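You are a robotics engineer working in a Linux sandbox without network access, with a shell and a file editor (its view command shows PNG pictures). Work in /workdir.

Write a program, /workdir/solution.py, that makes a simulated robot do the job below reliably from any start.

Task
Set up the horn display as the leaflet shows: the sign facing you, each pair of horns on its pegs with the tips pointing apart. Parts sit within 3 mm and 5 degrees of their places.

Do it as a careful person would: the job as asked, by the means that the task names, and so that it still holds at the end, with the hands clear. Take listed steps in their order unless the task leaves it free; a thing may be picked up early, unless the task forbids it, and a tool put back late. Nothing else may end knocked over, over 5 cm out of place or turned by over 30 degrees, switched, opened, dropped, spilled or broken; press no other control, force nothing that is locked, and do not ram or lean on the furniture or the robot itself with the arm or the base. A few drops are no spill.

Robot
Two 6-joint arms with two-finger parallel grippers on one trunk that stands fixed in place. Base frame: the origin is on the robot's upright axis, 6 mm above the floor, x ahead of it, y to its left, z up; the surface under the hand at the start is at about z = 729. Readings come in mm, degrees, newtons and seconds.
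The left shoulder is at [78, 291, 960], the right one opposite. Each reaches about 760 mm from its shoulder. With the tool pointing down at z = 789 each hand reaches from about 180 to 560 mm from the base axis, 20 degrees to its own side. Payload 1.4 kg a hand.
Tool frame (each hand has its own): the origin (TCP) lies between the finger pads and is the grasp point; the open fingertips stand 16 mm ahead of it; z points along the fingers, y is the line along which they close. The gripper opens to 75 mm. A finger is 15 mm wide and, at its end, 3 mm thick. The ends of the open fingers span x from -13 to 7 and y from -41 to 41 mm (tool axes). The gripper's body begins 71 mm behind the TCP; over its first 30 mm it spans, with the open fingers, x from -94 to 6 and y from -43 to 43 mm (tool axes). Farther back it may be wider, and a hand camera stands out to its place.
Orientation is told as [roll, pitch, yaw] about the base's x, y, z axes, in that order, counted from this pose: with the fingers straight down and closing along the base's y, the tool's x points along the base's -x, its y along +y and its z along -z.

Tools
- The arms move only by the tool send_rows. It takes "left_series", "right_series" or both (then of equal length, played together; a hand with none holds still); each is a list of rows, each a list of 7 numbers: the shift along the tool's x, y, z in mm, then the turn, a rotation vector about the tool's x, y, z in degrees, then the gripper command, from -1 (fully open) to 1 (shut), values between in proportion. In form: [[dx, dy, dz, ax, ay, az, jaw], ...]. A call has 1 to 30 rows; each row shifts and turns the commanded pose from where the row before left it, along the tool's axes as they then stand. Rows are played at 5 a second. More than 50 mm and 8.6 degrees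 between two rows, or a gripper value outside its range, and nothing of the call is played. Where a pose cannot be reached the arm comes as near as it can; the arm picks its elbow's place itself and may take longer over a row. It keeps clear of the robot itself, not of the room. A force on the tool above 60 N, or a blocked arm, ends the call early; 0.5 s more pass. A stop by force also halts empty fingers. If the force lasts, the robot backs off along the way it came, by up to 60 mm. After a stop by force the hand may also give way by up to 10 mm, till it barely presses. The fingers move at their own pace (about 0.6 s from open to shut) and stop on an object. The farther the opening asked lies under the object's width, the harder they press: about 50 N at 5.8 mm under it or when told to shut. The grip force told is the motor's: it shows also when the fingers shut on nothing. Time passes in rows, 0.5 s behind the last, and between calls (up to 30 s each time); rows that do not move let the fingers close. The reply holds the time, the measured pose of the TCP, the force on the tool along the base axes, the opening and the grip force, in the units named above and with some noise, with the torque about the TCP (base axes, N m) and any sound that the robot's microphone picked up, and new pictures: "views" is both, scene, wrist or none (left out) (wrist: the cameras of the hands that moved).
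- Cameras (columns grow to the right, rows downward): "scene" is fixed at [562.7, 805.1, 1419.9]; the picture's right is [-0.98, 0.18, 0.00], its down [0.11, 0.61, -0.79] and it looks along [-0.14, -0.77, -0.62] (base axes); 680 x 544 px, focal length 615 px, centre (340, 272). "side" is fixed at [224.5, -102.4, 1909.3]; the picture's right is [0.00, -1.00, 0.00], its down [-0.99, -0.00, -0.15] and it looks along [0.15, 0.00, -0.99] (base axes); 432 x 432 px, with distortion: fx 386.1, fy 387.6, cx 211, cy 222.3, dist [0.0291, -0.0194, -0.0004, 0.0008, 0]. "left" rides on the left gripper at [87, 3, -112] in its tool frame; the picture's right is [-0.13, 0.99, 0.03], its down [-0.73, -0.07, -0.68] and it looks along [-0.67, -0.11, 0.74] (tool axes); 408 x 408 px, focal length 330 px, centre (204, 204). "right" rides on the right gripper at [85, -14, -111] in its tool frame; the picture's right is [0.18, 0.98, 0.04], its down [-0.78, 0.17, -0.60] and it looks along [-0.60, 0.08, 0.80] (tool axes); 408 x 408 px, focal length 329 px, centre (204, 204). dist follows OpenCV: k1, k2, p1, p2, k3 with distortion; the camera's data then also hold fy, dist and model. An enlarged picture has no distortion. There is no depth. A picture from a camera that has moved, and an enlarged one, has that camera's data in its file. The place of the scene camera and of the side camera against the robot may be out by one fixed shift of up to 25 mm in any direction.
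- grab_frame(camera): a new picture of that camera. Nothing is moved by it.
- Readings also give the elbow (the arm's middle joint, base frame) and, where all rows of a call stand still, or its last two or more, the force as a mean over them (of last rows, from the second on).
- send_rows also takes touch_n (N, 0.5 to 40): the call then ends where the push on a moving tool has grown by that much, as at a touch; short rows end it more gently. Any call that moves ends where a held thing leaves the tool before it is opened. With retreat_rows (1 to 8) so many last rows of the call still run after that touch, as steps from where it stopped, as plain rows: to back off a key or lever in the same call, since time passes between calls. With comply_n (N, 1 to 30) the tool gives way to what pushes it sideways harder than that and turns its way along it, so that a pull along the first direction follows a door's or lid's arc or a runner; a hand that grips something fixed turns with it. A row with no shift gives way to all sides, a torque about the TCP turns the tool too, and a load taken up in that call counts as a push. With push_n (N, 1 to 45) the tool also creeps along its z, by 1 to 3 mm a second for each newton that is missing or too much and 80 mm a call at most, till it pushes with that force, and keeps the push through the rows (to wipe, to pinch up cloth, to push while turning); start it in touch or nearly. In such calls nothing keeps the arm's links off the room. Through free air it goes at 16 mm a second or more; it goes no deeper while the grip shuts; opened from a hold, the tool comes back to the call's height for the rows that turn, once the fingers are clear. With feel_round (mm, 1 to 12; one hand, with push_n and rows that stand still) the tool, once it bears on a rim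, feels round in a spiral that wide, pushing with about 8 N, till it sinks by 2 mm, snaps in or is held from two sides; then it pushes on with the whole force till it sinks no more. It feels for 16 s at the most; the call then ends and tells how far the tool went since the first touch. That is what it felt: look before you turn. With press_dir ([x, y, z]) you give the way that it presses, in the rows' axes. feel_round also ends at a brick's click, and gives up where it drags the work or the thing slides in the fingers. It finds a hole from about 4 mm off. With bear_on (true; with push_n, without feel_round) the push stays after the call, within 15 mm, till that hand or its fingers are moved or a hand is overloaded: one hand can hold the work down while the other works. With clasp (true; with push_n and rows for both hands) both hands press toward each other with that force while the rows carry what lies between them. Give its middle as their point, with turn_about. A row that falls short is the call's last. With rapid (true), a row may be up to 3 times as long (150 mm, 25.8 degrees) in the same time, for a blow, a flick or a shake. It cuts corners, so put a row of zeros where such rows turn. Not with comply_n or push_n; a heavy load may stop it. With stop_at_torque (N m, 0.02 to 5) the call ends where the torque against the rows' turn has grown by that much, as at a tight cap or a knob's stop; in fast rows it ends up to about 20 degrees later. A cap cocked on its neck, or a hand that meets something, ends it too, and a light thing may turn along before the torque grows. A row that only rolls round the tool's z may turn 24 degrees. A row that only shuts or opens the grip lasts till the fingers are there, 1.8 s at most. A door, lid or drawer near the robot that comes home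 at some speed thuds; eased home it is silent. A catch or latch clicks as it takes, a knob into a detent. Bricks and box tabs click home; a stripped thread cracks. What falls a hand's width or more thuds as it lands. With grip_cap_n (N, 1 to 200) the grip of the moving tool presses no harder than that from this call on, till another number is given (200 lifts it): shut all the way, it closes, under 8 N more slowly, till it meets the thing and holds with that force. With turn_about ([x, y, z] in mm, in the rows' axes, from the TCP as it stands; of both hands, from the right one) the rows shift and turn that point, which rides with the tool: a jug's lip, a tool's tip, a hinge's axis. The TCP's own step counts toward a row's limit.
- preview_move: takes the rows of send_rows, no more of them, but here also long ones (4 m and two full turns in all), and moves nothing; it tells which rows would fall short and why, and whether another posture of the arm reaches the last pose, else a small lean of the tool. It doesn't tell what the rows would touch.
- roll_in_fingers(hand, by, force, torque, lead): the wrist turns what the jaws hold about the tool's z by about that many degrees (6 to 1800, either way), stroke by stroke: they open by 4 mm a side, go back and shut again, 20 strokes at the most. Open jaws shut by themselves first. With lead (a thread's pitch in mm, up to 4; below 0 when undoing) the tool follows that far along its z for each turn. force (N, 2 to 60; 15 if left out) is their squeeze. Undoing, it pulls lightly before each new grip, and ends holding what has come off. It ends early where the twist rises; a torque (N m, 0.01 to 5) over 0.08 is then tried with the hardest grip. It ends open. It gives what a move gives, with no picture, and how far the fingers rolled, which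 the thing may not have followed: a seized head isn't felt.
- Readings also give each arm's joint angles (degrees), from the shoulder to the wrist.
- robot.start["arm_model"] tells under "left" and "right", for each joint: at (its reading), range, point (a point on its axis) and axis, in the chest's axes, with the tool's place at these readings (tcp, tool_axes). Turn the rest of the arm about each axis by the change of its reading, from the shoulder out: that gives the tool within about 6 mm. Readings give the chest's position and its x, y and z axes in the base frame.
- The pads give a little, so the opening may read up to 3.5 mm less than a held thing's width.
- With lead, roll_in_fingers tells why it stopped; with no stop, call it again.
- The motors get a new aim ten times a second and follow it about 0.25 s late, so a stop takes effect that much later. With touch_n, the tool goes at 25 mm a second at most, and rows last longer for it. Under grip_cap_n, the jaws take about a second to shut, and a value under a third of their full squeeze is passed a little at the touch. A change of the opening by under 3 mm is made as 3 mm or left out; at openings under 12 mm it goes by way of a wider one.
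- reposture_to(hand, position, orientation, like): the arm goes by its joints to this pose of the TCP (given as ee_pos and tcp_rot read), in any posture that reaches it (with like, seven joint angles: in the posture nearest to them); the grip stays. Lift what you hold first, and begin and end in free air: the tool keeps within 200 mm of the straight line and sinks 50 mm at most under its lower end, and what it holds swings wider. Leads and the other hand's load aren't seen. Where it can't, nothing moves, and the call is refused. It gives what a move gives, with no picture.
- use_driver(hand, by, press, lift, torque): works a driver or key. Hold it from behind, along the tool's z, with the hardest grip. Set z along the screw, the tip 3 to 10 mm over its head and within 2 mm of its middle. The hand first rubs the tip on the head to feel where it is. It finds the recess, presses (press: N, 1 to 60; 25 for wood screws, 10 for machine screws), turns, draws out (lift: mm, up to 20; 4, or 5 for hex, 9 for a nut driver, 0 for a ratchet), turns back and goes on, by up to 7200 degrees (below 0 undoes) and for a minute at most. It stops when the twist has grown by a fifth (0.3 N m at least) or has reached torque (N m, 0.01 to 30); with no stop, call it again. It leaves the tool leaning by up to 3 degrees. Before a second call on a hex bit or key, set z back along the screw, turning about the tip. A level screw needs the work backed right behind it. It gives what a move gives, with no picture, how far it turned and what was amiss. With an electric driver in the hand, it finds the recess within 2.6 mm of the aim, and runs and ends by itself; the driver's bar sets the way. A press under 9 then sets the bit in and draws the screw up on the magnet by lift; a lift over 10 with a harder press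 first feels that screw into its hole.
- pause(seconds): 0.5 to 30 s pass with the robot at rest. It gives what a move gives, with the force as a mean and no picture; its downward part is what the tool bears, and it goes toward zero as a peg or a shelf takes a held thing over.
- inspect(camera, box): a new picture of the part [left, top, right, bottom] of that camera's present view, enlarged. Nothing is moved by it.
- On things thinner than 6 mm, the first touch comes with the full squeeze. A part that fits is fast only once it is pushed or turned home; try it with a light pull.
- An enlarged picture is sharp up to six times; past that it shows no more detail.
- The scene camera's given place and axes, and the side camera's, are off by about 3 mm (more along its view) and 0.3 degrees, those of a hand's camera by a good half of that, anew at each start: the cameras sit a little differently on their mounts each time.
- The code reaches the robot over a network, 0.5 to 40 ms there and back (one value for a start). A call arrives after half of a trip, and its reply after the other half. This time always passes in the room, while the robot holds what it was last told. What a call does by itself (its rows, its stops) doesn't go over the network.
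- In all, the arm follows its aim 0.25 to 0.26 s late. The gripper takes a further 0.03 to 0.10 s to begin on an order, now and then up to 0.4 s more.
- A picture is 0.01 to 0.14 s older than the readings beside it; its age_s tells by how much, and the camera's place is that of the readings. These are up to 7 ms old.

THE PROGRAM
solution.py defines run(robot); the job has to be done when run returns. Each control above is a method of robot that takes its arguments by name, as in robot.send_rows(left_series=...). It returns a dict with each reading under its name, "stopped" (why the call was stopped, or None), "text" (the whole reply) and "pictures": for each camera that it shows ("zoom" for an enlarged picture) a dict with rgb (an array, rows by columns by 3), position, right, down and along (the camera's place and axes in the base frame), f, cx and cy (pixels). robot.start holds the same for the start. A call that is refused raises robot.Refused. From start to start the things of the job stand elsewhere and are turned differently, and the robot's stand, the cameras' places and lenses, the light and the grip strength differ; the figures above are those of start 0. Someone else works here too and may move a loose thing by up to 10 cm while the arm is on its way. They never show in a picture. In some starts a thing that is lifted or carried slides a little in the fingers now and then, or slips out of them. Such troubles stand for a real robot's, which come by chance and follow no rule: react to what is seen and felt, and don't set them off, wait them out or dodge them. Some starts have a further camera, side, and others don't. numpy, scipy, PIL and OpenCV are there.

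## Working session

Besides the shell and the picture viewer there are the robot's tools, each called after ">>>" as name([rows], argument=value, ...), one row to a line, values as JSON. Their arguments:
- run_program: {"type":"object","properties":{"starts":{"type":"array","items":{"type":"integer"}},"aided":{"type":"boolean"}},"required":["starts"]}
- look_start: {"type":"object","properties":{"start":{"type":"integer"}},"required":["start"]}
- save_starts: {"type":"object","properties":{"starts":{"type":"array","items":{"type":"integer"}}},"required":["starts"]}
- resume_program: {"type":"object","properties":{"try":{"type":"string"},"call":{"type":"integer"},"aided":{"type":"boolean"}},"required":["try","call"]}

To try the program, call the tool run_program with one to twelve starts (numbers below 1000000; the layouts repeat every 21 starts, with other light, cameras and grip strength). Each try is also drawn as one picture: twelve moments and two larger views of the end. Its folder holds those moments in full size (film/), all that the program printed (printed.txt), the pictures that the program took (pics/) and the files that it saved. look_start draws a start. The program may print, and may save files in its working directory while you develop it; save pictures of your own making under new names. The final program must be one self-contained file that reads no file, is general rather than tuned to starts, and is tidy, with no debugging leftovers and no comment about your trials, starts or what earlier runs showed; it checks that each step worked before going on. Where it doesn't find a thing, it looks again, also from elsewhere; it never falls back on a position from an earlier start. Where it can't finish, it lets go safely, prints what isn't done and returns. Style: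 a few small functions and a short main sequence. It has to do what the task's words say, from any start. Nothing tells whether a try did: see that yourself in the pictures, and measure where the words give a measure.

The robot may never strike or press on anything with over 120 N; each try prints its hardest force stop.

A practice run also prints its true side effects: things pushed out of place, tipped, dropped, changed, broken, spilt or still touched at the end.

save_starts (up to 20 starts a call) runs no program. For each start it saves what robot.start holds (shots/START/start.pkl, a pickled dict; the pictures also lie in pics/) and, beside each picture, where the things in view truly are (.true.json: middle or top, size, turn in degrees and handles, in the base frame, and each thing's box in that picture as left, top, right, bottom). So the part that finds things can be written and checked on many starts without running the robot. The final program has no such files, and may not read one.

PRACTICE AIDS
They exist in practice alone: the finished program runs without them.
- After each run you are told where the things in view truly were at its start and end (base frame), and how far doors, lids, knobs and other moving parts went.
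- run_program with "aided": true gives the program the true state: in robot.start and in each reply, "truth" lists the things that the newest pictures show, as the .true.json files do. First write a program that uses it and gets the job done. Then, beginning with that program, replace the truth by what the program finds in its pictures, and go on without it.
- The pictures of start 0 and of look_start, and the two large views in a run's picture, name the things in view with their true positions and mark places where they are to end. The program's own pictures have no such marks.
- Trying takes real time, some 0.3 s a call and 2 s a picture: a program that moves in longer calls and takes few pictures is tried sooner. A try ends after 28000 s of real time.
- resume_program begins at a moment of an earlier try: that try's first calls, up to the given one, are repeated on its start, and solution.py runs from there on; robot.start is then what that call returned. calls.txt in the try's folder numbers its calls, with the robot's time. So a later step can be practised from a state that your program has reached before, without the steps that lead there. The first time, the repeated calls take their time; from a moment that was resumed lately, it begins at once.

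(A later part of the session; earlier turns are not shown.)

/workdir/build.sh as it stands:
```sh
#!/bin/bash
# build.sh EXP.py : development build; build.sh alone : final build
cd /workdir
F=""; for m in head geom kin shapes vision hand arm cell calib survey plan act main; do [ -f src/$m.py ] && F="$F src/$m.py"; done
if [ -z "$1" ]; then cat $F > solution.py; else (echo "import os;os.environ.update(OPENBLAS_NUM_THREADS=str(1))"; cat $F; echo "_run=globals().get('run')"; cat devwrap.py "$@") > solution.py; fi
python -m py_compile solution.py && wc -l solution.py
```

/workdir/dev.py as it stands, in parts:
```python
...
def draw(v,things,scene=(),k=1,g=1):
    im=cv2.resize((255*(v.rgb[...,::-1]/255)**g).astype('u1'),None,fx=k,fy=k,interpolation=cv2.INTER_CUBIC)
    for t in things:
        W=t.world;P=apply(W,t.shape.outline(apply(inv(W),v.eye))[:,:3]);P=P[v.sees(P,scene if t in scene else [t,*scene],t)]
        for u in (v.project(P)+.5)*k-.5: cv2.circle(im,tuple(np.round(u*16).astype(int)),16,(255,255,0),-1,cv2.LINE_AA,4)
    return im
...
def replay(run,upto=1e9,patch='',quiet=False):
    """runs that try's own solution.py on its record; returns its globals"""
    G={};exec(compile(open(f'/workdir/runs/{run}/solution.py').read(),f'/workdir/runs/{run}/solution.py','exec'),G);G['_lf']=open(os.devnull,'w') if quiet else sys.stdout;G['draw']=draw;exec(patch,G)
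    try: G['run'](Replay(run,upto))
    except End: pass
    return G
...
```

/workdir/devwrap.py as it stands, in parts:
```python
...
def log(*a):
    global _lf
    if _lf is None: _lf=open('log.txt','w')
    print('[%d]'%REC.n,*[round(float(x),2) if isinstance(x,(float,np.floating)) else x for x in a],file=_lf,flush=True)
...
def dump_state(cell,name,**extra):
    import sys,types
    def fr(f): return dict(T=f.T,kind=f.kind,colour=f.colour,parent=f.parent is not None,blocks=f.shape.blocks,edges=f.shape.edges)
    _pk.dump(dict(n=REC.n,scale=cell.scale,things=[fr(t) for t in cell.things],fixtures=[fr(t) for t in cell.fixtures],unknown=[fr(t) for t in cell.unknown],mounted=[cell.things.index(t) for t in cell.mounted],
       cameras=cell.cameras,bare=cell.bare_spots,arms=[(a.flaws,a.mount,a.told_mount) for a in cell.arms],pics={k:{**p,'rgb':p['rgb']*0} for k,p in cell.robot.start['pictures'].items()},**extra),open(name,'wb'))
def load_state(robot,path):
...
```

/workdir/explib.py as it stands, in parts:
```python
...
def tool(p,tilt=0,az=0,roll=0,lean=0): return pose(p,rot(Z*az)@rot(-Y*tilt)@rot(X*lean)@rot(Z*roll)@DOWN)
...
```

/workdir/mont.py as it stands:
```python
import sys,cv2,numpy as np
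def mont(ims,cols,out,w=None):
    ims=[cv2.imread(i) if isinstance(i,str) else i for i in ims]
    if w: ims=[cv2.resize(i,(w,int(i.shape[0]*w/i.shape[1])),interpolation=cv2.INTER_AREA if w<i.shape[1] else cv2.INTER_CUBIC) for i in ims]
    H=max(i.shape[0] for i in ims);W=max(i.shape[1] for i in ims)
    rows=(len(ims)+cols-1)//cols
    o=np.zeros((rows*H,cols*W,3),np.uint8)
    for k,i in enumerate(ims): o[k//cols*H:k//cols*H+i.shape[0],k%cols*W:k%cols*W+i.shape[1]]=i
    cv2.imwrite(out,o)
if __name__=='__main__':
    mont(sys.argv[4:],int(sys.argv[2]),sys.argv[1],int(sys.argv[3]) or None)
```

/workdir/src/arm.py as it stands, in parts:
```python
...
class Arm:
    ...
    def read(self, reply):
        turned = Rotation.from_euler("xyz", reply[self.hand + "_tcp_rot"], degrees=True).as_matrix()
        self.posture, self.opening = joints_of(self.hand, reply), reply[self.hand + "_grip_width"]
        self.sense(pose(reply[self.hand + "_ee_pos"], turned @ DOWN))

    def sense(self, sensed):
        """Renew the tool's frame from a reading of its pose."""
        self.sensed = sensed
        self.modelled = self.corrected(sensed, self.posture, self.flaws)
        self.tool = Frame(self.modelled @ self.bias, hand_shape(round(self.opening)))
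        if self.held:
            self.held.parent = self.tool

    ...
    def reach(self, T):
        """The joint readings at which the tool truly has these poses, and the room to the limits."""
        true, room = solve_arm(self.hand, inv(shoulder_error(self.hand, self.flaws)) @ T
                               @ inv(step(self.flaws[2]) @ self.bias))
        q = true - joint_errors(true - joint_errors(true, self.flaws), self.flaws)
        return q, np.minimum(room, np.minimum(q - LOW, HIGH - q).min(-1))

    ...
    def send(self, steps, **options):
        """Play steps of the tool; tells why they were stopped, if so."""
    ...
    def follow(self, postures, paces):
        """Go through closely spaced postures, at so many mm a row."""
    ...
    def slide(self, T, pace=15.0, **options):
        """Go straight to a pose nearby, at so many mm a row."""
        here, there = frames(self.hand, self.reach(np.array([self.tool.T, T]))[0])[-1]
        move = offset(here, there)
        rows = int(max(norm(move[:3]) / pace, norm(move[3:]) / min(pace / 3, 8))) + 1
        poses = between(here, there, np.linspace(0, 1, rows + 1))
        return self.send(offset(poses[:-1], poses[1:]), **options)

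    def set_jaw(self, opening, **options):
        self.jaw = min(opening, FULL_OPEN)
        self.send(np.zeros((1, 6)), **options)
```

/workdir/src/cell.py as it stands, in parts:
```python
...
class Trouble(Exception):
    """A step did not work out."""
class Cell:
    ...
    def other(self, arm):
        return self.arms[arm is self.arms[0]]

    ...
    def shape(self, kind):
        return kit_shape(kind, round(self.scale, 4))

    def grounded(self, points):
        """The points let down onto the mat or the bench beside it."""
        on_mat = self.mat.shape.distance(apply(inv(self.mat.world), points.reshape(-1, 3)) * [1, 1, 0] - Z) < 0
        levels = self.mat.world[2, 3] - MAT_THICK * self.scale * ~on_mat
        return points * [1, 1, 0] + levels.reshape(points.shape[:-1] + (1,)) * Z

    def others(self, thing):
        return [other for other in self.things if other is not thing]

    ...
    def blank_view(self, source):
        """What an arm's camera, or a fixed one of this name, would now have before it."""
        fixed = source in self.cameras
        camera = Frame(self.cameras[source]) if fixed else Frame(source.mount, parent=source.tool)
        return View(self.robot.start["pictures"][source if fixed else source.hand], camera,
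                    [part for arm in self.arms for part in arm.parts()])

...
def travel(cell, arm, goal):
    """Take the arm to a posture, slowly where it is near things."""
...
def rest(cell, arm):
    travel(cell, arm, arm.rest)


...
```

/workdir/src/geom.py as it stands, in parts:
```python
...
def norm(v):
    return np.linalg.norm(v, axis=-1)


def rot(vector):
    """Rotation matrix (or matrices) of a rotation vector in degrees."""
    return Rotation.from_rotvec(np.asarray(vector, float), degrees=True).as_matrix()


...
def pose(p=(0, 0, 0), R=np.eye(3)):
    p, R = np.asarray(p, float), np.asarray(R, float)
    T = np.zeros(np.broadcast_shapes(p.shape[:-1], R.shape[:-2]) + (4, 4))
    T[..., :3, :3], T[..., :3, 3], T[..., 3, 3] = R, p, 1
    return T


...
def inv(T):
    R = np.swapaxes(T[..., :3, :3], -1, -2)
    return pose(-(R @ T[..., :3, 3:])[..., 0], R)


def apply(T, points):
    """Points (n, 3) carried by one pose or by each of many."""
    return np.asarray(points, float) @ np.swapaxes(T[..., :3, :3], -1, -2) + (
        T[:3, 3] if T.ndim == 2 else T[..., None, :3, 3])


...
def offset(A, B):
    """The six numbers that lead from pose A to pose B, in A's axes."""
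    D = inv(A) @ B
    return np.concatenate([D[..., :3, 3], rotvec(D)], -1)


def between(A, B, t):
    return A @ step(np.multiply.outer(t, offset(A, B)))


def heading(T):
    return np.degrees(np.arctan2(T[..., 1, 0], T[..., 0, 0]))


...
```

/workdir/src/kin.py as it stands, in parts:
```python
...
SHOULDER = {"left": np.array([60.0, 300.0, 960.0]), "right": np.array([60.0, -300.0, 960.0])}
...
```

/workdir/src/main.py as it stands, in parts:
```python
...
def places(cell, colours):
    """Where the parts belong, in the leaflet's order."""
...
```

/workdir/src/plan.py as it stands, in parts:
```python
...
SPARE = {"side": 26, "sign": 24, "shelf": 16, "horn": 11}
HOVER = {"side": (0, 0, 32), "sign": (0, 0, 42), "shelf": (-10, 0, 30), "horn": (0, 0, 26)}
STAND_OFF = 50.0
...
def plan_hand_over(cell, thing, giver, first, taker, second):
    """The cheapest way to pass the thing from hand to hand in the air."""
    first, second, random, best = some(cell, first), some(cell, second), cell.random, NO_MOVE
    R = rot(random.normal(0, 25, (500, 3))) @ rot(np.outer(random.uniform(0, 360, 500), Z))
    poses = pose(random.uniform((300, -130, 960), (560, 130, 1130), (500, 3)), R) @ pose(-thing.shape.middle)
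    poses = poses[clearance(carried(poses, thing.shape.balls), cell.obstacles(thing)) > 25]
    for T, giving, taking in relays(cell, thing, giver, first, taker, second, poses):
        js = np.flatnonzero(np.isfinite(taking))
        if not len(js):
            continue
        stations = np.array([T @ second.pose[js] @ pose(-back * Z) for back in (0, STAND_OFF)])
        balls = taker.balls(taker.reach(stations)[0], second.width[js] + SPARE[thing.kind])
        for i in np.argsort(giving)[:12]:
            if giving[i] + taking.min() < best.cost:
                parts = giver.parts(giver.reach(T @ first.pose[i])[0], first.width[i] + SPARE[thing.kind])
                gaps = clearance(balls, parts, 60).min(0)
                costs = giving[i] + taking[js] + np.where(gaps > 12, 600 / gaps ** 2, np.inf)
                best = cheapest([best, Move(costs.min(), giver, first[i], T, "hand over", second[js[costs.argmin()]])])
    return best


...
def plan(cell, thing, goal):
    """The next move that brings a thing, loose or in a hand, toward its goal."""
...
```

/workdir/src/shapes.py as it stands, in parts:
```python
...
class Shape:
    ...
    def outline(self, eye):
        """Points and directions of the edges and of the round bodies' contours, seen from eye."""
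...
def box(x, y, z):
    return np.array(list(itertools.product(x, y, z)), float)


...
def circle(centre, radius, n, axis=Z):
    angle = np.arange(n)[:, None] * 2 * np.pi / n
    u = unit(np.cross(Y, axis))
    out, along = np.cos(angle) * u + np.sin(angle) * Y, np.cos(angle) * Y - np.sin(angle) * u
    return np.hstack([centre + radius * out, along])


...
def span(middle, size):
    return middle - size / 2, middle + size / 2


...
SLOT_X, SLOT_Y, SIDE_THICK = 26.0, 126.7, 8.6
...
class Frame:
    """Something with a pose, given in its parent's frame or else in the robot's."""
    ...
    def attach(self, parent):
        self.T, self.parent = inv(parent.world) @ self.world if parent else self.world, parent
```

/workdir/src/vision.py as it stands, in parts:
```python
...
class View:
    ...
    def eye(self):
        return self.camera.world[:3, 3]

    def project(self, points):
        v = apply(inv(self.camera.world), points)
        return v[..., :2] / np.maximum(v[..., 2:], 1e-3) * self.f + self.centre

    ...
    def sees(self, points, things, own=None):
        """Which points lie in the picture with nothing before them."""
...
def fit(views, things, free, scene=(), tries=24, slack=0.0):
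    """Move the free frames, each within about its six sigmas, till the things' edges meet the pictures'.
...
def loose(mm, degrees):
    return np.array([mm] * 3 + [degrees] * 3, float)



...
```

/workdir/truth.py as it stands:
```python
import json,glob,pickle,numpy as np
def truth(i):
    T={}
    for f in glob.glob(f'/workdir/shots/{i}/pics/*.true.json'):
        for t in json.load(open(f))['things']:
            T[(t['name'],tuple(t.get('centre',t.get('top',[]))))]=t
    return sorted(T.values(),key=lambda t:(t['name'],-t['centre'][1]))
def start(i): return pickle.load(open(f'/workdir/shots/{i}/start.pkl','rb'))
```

```bash
cd /workdir && cat > src/act.py <<'E'

# ---------------------------------------------------------------- handling the parts
DEPTH = {"side": 14.4, "shelf": 9.2, "sign": 32.2, "horn": 11.3}
JOINTS = {"side": [box((-40, 40), (-8, 8), (-18, 20))], "horn": [box((-16, 16), (-16, 16), (-4, 64))]}
JOINTS["shelf"] = JOINTS["sign"] = [box((-26, 26), span(y, 36), (-12, 36)) for y in (-SLOT_Y, SLOT_Y)]
SLIP = np.array([1.5, 0.7, 1.5, 1, 3, 1])


def settle(arm, T, within=0.7):
    """Nudge the tool till it stands within so many mm of a pose."""
    for _ in range(7):
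        miss = arm.tool.T[:3, 3] - T[:3, 3]
        if norm(miss * [1, 1, 0.5]) < within and norm(offset(arm.tool.T, T)[3:]) < within * 0.7:
            return
        arm.slide(between(arm.tool.T, T, 0.65), 1.5)


def spot(cell, arm, thing, views):
    """Add a view of a loose thing by the hand near it, and renew its pose; tells whether it is still there."""
    views.append(cell.view(arm, thing.middle + 1.2 * (thing.corners - thing.middle)))
    sigma = np.r_[2, 2, 1.5, 0.5, 0.5, 1] if thing.kind != "horn" else np.r_[2, 2, 1.5, 0.5, 0.5, 3] if thing.T[2, 2] > 0.9 else loose(2, 5)
    share, count = fit(views, [thing], {thing: sigma}, cell.things, 16)[0]
    log('spot', thing.kind, share, count, thing.middle); show(views[-1:], [thing], cell)
    return share > 0.35


def take(cell, arm, thing, grip):
    """Close the hand on a thing that stands, lies or is held by the other hand."""
    arm.bias, views = np.eye(4), []
    arm.set_jaw(grip.width + SPARE[thing.kind])
    travel(cell, arm, arm.reach(thing.world @ grip.pose @ pose(-STAND_OFF * Z))[0])
    for back in (22, 0):
        if not spot(cell, arm, thing, views):
            raise Trouble("the part is not where it was")
        arm.slide(thing.world @ grip.pose @ pose(-back * Z), 6)
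    settle(arm, thing.world @ grip.pose)
    spot(cell, arm, thing, views)
    arm.set_jaw(0, grip_cap_n=35)
    arm.set_jaw(0)
    log('grip', arm.opening, grip.width, offset(thing.world @ grip.pose, arm.tool.T), ft(arm))
    if abs(arm.opening - grip.width + 1) > 3.5:
        raise Trouble("the fingers missed the part")
    thing.attach(arm.tool)
    arm.held = thing


def pick(cell, arm, thing, grip):
    rest(cell, cell.other(arm))
    take(cell, arm, thing, grip)
    arm.slide(pose(HOVER[thing.kind][2] * Z) @ arm.tool.T, 4)
    check_hold(cell, arm)


def check_hold(cell, arm):
    thing, before = arm.held, arm.held.T
    views = [cell.view(arm, thing.middle + 1.2 * (thing.corners - thing.middle))]
    seat = Frame(np.eye(4), parent=arm.tool)
    thing.attach(seat)
    share, count = fit(views, [thing], {seat: SLIP}, cell.things)[0]
    thing.attach(arm.tool)
    log('hold', share, count, offset(np.eye(4), seat.T), arm.opening, ft(arm)); show(views, [thing], cell)


def gauge(cell, arm, thing, target):
    """Measure how a thing near its place, held or not, stands against the parts already mounted."""
    groups = [np.vstack([apply(T, joint * cell.scale) for T in (thing.world, target)]) for joint in JOINTS[thing.kind]]
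    landmarks, views, free = [t for t in cell.mounted if t is not thing and t.kind != "horn"], [], {}
    for source in (arm, cell.other(arm), *cell.cameras):
        blank = cell.blank_view(source)
        own = [cell.view(source, group) for group in groups if blank.sees(group, []).mean() > 0.4]
        pivot = Frame(target)
        if source is arm:
            arm.tool.attach(pivot)
        for view in own:
            view.camera.attach(arm.tool if source is arm else pivot)
        free[pivot] = loose(1.5, 0.4)
        views += own
        fit(own, landmarks, {pivot: loose(2.5, 0.4)}, cell.things, 16)
    seat = Frame(np.eye(4), parent=arm.tool) if arm.held else Frame(thing.T)
    thing.attach(seat)
    s0 = seat.T
    fit(views, [thing], {seat: SLIP if arm.held else loose(1.5, 2)}, cell.things)
    marks = fit(views, [thing] + landmarks, {**free, seat: loose(1, 1)}, cell.things, 1)
    log('gauge', marks.round(2).tolist(), 'seat', offset(s0, seat.T), 'piv', *[offset(target, p.T) for p in free]); show(views, [thing] + landmarks, cell)
    thing.attach(arm.tool if arm.held else None)
    arm.bias = inv(arm.modelled) @ arm.tool.world
    arm.sense(arm.sensed)
    log('  off', offset(target, thing.world))
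    return marks[0, 0]


def let_go(cell, arm):
    thing, arm.held = arm.held, None
    thing.attach(None)
    arm.set_jaw(arm.opening + SPARE[thing.kind])
    arm.slide(arm.tool.T @ pose(-STAND_OFF * Z), 8)


def insert(cell, arm, thing, target):
    def above(height, side=np.zeros(3)):
        return pose(height * Z + side) @ target @ inv(thing.T)

    depth = DEPTH[thing.kind] * cell.scale
    for attempt in range(8):
        side = np.r_[cell.random.normal(0, 0.7, 2), 0] * (attempt > 1)
        arm.slide(above(depth + 3, side), 3)
        settle(arm, above(depth + 3, side), 0.6)
        log('  poised', offset(target, thing.world), ft(arm))
        arm.slide(above(depth - 5, side), 1.5)
        log('  probe', offset(target, thing.world), ft(arm))
        if offset(target, thing.world)[2] < depth - 3:
            break
        arm.relax()
    arm.slide(pose(-(offset(target, thing.world)[2] + 3) * Z) @ arm.tool.T, 2)
    log('  home', offset(target, thing.world), ft(arm))
    arm.relax()
    log('  relaxed', offset(target, thing.world), ft(arm))


def mount(cell, arm, target):
    thing = arm.held
    rest(cell, cell.other(arm))
    hover = pose(cell.base.T[:3, :3] @ HOVER[thing.kind]) @ target
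    travel(cell, arm, arm.reach(hover @ inv(thing.T))[0])
    gauge(cell, arm, thing, target)
    arm.slide(pose((DEPTH[thing.kind] + 8) * Z) @ target @ inv(thing.T), 3)
    gauge(cell, arm, thing, target)
    insert(cell, arm, thing, target)
    let_go(cell, arm)
    gauge(cell, arm, thing, target)
    cell.mounted.append(thing)


def hand_over(cell, giver, target, grip):
    thing, taker = giver.held, cell.other(giver)
    travel(cell, giver, giver.reach(target @ inv(thing.T))[0])
    check_hold(cell, giver)
    thing.attach(None)
    giver.held = None
    take(cell, taker, thing, grip)
    giver.set_jaw(giver.opening + SPARE[thing.kind])
    giver.slide(giver.tool.T @ pose(-STAND_OFF * Z), 8)
    check_hold(cell, taker)


def set_down(cell, arm, target):
    thing = arm.held
    travel(cell, arm, arm.reach(pose(HOVER[thing.kind][2] * Z) @ target @ inv(thing.T))[0])
    check_hold(cell, arm)
    arm.slide(pose(-3 * Z) @ target @ inv(thing.T), 2)
    log('  set', offset(target, thing.world), ft(arm))
    arm.relax()
    let_go(cell, arm)
    thing.T = pose(cell.grounded(thing.T[:3, 3]), rot(Z * heading(thing.T)))
E
python - <<'E'
s=open('src/arm.py').read()
s+='''
    def relax(self):
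        """Take back whatever part of the last moves the tool could not follow."""
        poses = between(self.aim, self.sensed, np.linspace(0, 1, 3))
        self.send(offset(poses[:-1], poses[1:]))
'''
open('src/arm.py','w').write(s)
s=open('src/plan.py').read()
s=s.replace("600 / gaps ** 2","600 / (gaps ** 2 + 1)")
open('src/plan.py','w').write(s)
E
cat >> devwrap.py <<'E'
def ft(a): return 'F%s g%.1f/%.0f lag%s'%(REC.last[a.hand+'_ft_force'],a.opening,REC.last[a.hand+'_grasp_force'],(a.sensed[:3,3]-a.aim[:3,3]))
def _draw(v,things,scene):
    im=np.ascontiguousarray((255*(v.rgb[...,::-1]/255)**.7).astype('u1'))
    for t in things:
        W=t.world;P=apply(W,t.shape.outline(apply(inv(W),v.eye))[:,:3]);P=P[v.sees(P,scene if t in scene else [t,*scene],t)]
        for u in v.project(P): cv2.circle(im,tuple(np.round(u*16).astype(int)),18,(255,255,0) if t is things[0] else (0,255,0),-1,cv2.LINE_AA,4)
    return cv2.resize(im,(im.shape[1]*408//im.shape[0],408),interpolation=cv2.INTER_AREA)
def show(views,things,cell):
    if not views: return
    ims=[_draw(v,things,cell.things) for v in views];ims=[np.pad(i,((0,0),(0,max(0,408-i.shape[1])),(0,0)))[:,(max(i.shape[1],408)-408)//2:][:,:408] for i in ims]
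    k=3 if len(ims)!=4 else 4;ims+=[ims[0]*0]*(-len(ims)%k if len(ims)>k else 0)
    d='/workdir/tmp/dbg' if type(REC).__name__=='Replay' else 'dbg';_os.makedirs(d,exist_ok=True)
    cv2.imwrite(d+'/%04d.jpg'%REC.n,np.vstack([np.hstack(ims[i:i+k]) for i in range(0,len(ims),k)]))
E
cat > exp7.py <<'E'
def main(robot):
    global cell
    cell,d=load_state(robot,'/workdir/runs/010_start2/state.pkl')
    for a in cell.arms:
        v=cell.base.middle-SHOULDER[a.hand];a.rest=np.array([np.degrees(np.arctan2(v[1],v[0])),-18,8,5,0,0])
    for P in places(cell,d['colours'])[:8]:
        opts=[t for t in cell.things if t.kind==P.kind and t not in cell.mounted and t.colour==P.colour]
        m,t=min(((plan(cell,t,P.poses),t) for t in opts),key=lambda x:x[0].cost)
        while t not in cell.mounted:
            log('==',P.name,m.how,m.cost,m.arm.hand,offset(np.eye(4),m.grip.pose)[:3],m.grip.pose[:3,2])
            if not m.arm.held: pick(cell,m.arm,t,m.grip)
            if m.how=='mount': mount(cell,m.arm,m.target)
            elif m.how=='hand over': hand_over(cell,m.arm,m.target,m.next_grip)
            else: set_down(cell,m.arm,m.target)
            if t not in cell.mounted: m=plan(cell,t,P.poses)
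        for a in cell.arms: rest(cell,a)
        robot.pause(seconds=0.5)
        dump_state(cell,'state%d.pkl'%REC.n,colours=d['colours'])
E
./build.sh exp7.py
```

```text
1724 solution.py
```

>>> resume_program(try="010_start2", call=110, aided=true)

```text
start 2: the program ran to its end; ended at 276 s after 97 calls; force stops 0; side effects: none; picture: runs/012_start2/film.png
truly, at the start (base frame, mm): stepped side middle [506.0, 3.0, 823.0], turned 84.0 degrees; peg shelf middle [320.0, -6.0, 763.0], turned 84.0 degrees; stepped side middle [457.0, -386.0, 823.0], turned 87.0 degrees; peg shelf middle [288.0, -323.0, 763.0], turned -96.0 degrees; stall sign middle [358.0, -170.0, 781.0], turned 84.0 degrees; black stall horn middle [339.0, -444.0, 777.0], turned -34.0 degrees; black stall horn middle [399.0, -434.0, 777.0], turned -108.0 degrees; red stall horn middle [377.0, -602.0, 767.0], turned 113.0 degrees; red stall horn middle [412.0, 249.0, 767.0], turned -92.0 degrees; blue stall horn middle [329.0, 185.0, 777.0], turned -119.0 degrees; blue stall horn middle [391.0, 6.0, 777.0], turned -117.0 degrees; green stall horn middle [557.0, 127.0, 777.0], turned 3.0 degrees; green stall horn middle [528.0, -519.0, 777.0], turned -106.0 degrees; white stall horn middle [363.0, -511.0, 777.0], turned -140.0 degrees; white stall horn middle [456.0, 116.0, 777.0], turned -164.0 degrees; gold stall horn middle [549.0, 188.0, 777.0], turned -160.0 degrees
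truly, at the end (base frame, mm): stepped side middle [506.0, 12.0, 823.0], turned 84.0 degrees; peg shelf middle [320.0, -6.0, 763.0], turned 84.0 degrees; stepped side middle [521.0, -13.0, 800.0], turned -97.0 degrees; peg shelf middle [288.0, -323.0, 763.0], turned -96.0 degrees; stall sign middle [358.0, -170.0, 781.0], turned 84.0 degrees; black stall horn middle [339.0, -444.0, 777.0], turned -34.0 degrees; black stall horn middle [399.0, -434.0, 777.0], turned -108.0 degrees; red stall horn middle [377.0, -602.0, 767.0], turned 113.0 degrees; red stall horn middle [412.0, 249.0, 767.0], turned -92.0 degrees; blue stall horn middle [329.0, 185.0, 777.0], turned -119.0 degrees; blue stall horn middle [391.0, 6.0, 777.0], turned -117.0 degrees; green stall horn middle [557.0, 127.0, 777.0], turned 3.0 degrees; green stall horn middle [528.0, -519.0, 777.0], turned -106.0 degrees; white stall horn middle [363.0, -511.0, 777.0], turned -140.0 degrees; white stall horn middle [456.0, 116.0, 777.0], turned -164.0 degrees; gold stall horn middle [549.0, 188.0, 777.0], turned -160.0 degrees
    ~~~~^^^^^
  File "solution.py", line 1717, in main
    if not m.arm.held: pick(cell,m.arm,t,m.grip)
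                       ~~~~^^^^^^^^^^^^^^^^^^^^^
  File "solution.py", line 1519, in pick
    take(cell, arm, thing, grip)
    ~~~~^^^^^^^^^^^^^^^^^^^^^^^^
  File "solution.py", line 1504, in take
    raise Trouble("the part is not where it was")
<run_path>.Trouble: the part is not where it was

calls 97 real 118 cpu 2 MB 138
```

```bash
cd /workdir && head -30 runs/012_start2/log.txt; ls runs/012_start2/dbg
```

```text
[0] == left side mount 3.29 right [ 51.2  -7.7 102.6] [ 0.   0.6 -0.8]
[4] spot side 0.75 193.0 [ 431.1 -397.5  825.9]
[6] spot side 0.72 376.0 [ 431.2 -397.6  825.9]
[11] spot side 0.58 533.0 [ 431.1 -397.2  826.1]
[13] grip 25.7 26.28 [-1.3 -0.5  1.1 -0.3 -0.  -0.4] F[-0.7, 0.3, 1.8] g25.7/33 lag[-2.4  1.1  0.2]
[15] hold 0.7 142.0 [-0.8 -0.5  0.2 -0.6 -0.2  0.1] 25.7 F[0.7, 0.3, -1.8] g25.7/33 lag[-3.4  2.  -0.7]
[19] gauge [[0.36, 201.0], [0.88, 72.0]] seat [ 0.2 -0.7 -1.8  0.7  1.6 -0. ] piv [-0.2 -0.3 -0.   0.1 -0.1  0. ] [ 0.3  0.2  1.4  0.1 -0.2 -0.2] [-0.3 -1.1 -0.7  0.3  0.1  0.1] [0. 0. 0. 0. 0. 0.]
[19]   off [ 4.6 -5.8 32.8 -1.9 -1.3 -1. ]
[22] gauge [[0.38, 215.0], [0.83, 56.0]] seat [ 0.2 -0.7  2.2 -0.4 -0.5 -1.6] piv [ 0.1  0.7  0.6 -0.1 -0.   0.1] [ 0.5 -0.3  1.   0.4 -0.1 -0.5] [-0.3 -1.5 -1.4  0.1  0.   0.1] [0. 0. 0. 0. 0. 0.]
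[22]   off [ 1.7  2.  19.8  0.4 -0.6  1.5]
[25]   poised [ 0.1 -0.4 17.5 -0.1  0.1  0.2] F[-0.4, -1.0, -0.9] g25.7/32 lag[-2.6  1.9 -0.8]
[26]   probe [-0.5  3.2 13.3  0.6  0.2 -0.3] F[0.2, -0.6, 2.1] g25.7/33 lag[-2.8  3.8  3.3]
[35]   poised [-0.5 -0.3 17.4 -0.1  0.1  0.1] F[0.9, 0.9, -0.5] g25.7/33 lag[-1.9  2.4 -1.5]
[36]   probe [-1.5  1.2 14.7  0.5  0.2 -0. ] F[0.9, -1.8, 6.8] g25.7/33 lag[-2.9  2.7  3.9]
[45]   poised [ 1.1  0.1 17.5  0.1 -0.1  0.1] F[-1.8, -0.6, -2.3] g25.7/33 lag[-2.2  2.9  0.6]
[46]   probe [-0.8  1.7 14.5  0.5  0.4 -0.6] F[1.0, -2.2, 9.2] g25.7/33 lag[-3.1  3.3  5.7]
[50]   poised [ 0.6  0.9 16.8 -0.  -0.1  0.1] F[-1.7, -0.6, -1.2] g25.7/33 lag[-1.7  2.8  0.8]
[51]   probe [-0.3  0.8 14.2  0.6  0.3  0.2] F[-0.5, -1.7, 5.1] g25.7/33 lag[-2.1  2.1  5.6]
[59]   poised [-0.5 -0.4 18.  -0.   0.1  0.2] F[-3.0, -1.3, -1.2] g25.7/33 lag[-0.8  2.3  1.1]
[60]   probe [-2.6  0.5 14.7  0.6  0.3 -0.5] F[1.8, -1.7, 8.2] g25.7/32 lag[-2.8  1.9  6.4]
[68]   poised [-0.2  1.3 16.5  0.   0.2  0. ] F[1.4, 0.6, -1.4] g25.7/33 lag[-1.4  1.8  0.1]
[69]   probe [-0.   3.  13.4  0.7  0.3  0.1] F[0.6, 0.2, 1.4] g25.7/33 lag[-1.6  2.6  4.1]
[75]   poised [-0.5 -1.1 17.3 -0.  -0.  -0.1] F[0.8, 0.2, -0.3] g25.7/32 lag[-2.   2.9  1.3]
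[76]   probe [-1.7  0.8 14.7  0.6  0.5 -0.3] F[0.5, -0.4, 7.1] g25.7/33 lag[-2.5  3.5  6.3]
[81]   poised [ 0.5 -0.7 16.7 -0.   0.1 -0. ] F[-1.8, 0.2, -0.6] g25.7/33 lag[-1.7  2.6  0.3]
[82]   probe [-0.5 -0.3 14.6  0.2  0.2 -0.1] F[-1.5, -1.6, 5.2] g25.7/33 lag[-2.6  2.8  5.6]
[84]   home [-1.5  6.  11.8  1.7  0.3 -0.7] F[-0.6, -3.6, 16.4] g25.7/33 lag[-1.   3.1 16. ]
[85]   relaxed [-1.3  6.5 14.8  1.8 -0.  -1. ] F[1.7, -3.1, 5.6] g25.7/33 lag[-0.3  0.1  3.4]
[90] gauge [[0.22, 387.0], [0.67, 57.0]] seat [ 2.3  1.2 -1.2 -2.9 -0.7 -1.6] piv [0. 0. 0. 0. 0. 0.] [ 0.4 -0.1  0.7  0.   0.   0. ] [-0.5 -1.4 -0.7  0.1 -0.4  0.1] [-0.  -0.4 -0.   0.1  0.  -0.1]
[90]   off [ 1.   7.7 13.7 -1.1 -0.6 -2.6]
0004.jpg
0006.jpg
0011.jpg
0015.jpg
0019.jpg
0022.jpg
0090.jpg
0097.jpg
```

View /workdir/runs/012_start2/film.png

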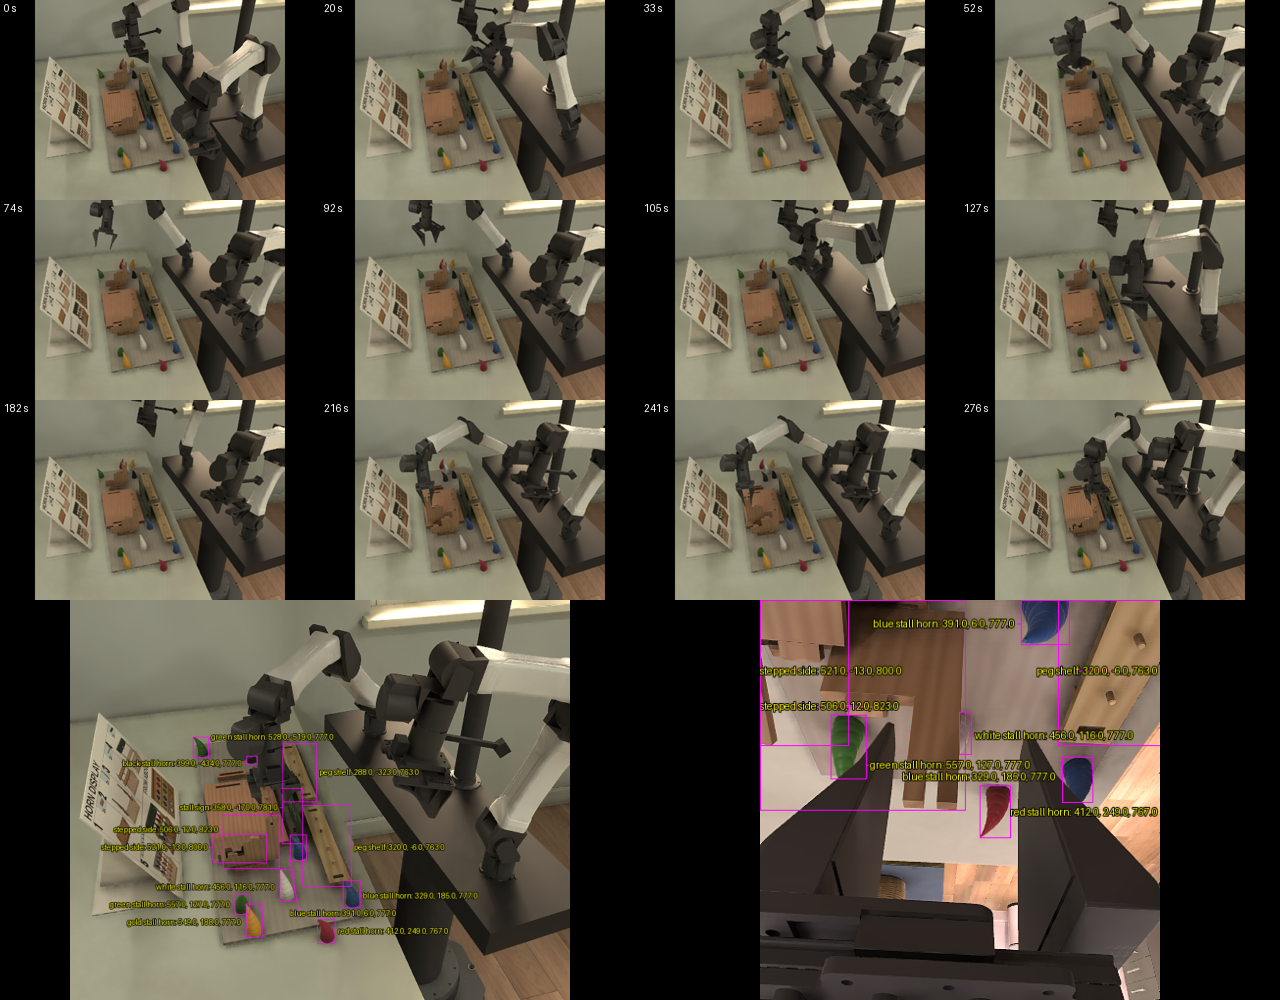

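```bash
cd /workdir && rm -f tmp/m.png && python - <<'E'
import cv2,numpy as np
d='runs/012_start2/dbg/'
r=lambda n:cv2.imread(d+'%04d.jpg'%n)
rows=[np.hstack([r(4),r(11),r(15)]),r(19),r(22)]
w=max(x.shape[1] for x in rows)
cv2.imwrite('tmp/m.png',np.vstack([np.pad(x,((0,0),(0,w-x.shape[1]),(0,0))) for x in rows]))
E
cat > dm.py <<'E'
# dm.py DIR n n n.. : pack debug pictures into tmp/m.png
import cv2,numpy as np,sys,os
d=sys.argv[1];d='tmp/dbg' if d=='-' else f'runs/{d}/dbg'
if os.path.exists('tmp/m.png'): os.remove('tmp/m.png')
tiles=[]
for n in sys.argv[2:]:
    im=cv2.imread(d+'/%04d.jpg'%int(n))
    for y in range(0,im.shape[0],408):
        for x in range(0,im.shape[1],408):
            t=im[y:y+408,x:x+408].copy()
            if t.mean()>3: cv2.putText(t,n,(3,16),0,.55,(0,0,255),2);tiles.append(t)
k=3 if len(tiles)<10 and len(tiles) not in(4,7,8) else 4;k=min(k,len(tiles));tiles+=[tiles[0]*0]*(-len(tiles)%k)
im=np.vstack([np.hstack(tiles[i:i+k]) for i in range(0,len(tiles),k)])
if k==4: im=cv2.resize(im,None,fx=.8,fy=.8,interpolation=cv2.INTER_AREA)
cv2.imwrite('tmp/m.png',im)
E
```

```text
(no output)
```

View /workdir/tmp/m.png

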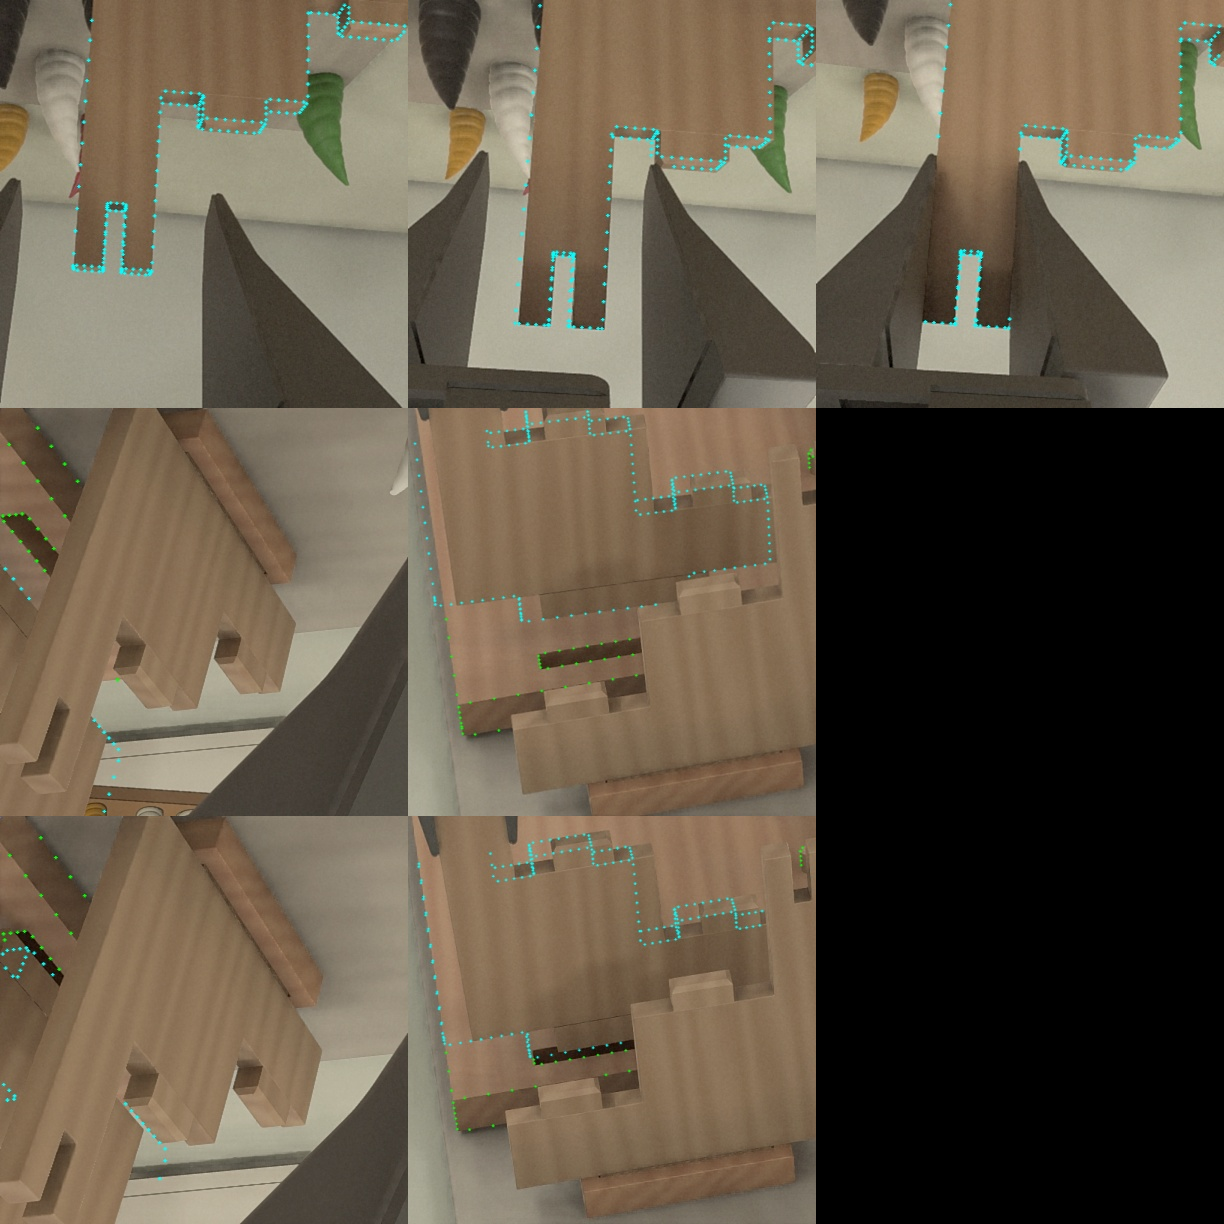

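```bash
cd /workdir && cat > tmp/a.py <<'E'
from dev import *
G=replay('012_start2',upto=20,patch='''
_fit=fit;K=[0]
def fit(views,things,free,*a,**k):
    if REC.n>=17 and views: K[0]+=1;cv2.imwrite('tmp/v%da.png'%K[0],draw(views[-1],things,cell.things))
    b={f:f.T for f in free}
    r=_fit(views,things,free,*a,**k)
    if REC.n>=17 and views:
        print(K[0],len(views),r.round(2).tolist(),[offset(b[f],f.T) for f in free]);cv2.imwrite('tmp/v%db.png'%K[0],draw(views[-1],things,cell.things))
        if K[0]==3:
            t=Frame(things[0].world,things[0].shape);T0=t.T
            for s in(2,4,6):
                t.T=T0;print(s,_fit(views[-1:],[t],{t:loose(s,1)},cell.others(things[0]),48).round(2).tolist(),offset(T0,t.T))
            cv2.imwrite('tmp/v9.png',draw(views[-1],[t],cell.others(things[0])))
    return r
''')
E
rm -f tmp/v*.png tmp/m.png; python - < tmp/a.py; python mont.py tmp/m.png 2 600 tmp/v1a.png tmp/v3a.png tmp/v3b.png tmp/v9.png
```

```text
[0] == left side mount 3.29 right [ 51.2  -7.7 102.6] [ 0.   0.6 -0.8]
[4] spot side 0.75 193.0 [ 431.1 -397.5  825.9]
[6] spot side 0.72 376.0 [ 431.2 -397.6  825.9]
[11] spot side 0.58 533.0 [ 431.1 -397.2  826.1]
[13] grip 25.7 26.28 [-1.3 -0.5  1.1 -0.3 -0.  -0.4] F[-0.7, 0.3, 1.8] g25.7/33 lag[-2.4  1.1  0.2]
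[15] hold 0.7 142.0 [-0.8 -0.5  0.2 -0.6 -0.2  0.1] 25.7 F[0.7, 0.3, -1.8] g25.7/33 lag[-3.4  2.  -0.7]
1 1 [[0.89, 24.0]] [array([ 0.3,  0.2,  1.4,  0.1, -0.1, -0.1])]
2 1 [[0.88, 44.0]] [array([-0.3, -0.6, -0.4,  0.1, -0. ,  0.1])]
3 2 [[0.34, 203.0]] [array([ 0.1, -0.8, -1.7,  0.7,  1.7,  0.4])]
2 [[0.46, 181.0]] [-4.7  0.6  0.1  0.4 -1.4  1.8]
4 [[0.72, 173.0]] [-7.8 -2.6 -2.9  0.7  0.6 -0.4]
6 [[0.71, 173.0]] [-7.8 -2.9 -3.2  0.8  0.6 -0.4]
4 2 [[0.36, 201.0], [0.88, 72.0]] [array([-0.2, -0.3, -0. ,  0.1, -0.1,  0. ]), array([ 0. , -0.1, -0. ,  0.1, -0.1, -0.1]), array([-0. , -0.5, -0.3,  0.2,  0.2, -0. ]), array([0., 0., 0., 0., 0., 0.]), array([ 0.1,  0.1, -0.1, -0. , -0.1, -0.5])]
[19] gauge [[0.36, 201.0], [0.88, 72.0]] seat [ 0.2 -0.7 -1.8  0.7  1.6 -0. ] piv [-0.2 -0.3 -0.   0.1 -0.1  0. ] [ 0.3  0.2  1.4  0.1 -0.2 -0.2] [-0.3 -1.1 -0.7  0.3  0.1  0.1] [0. 0. 0. 0. 0. 0.]
[19]   off [ 4.6 -5.8 32.8 -1.9 -1.3 -1. ]
```

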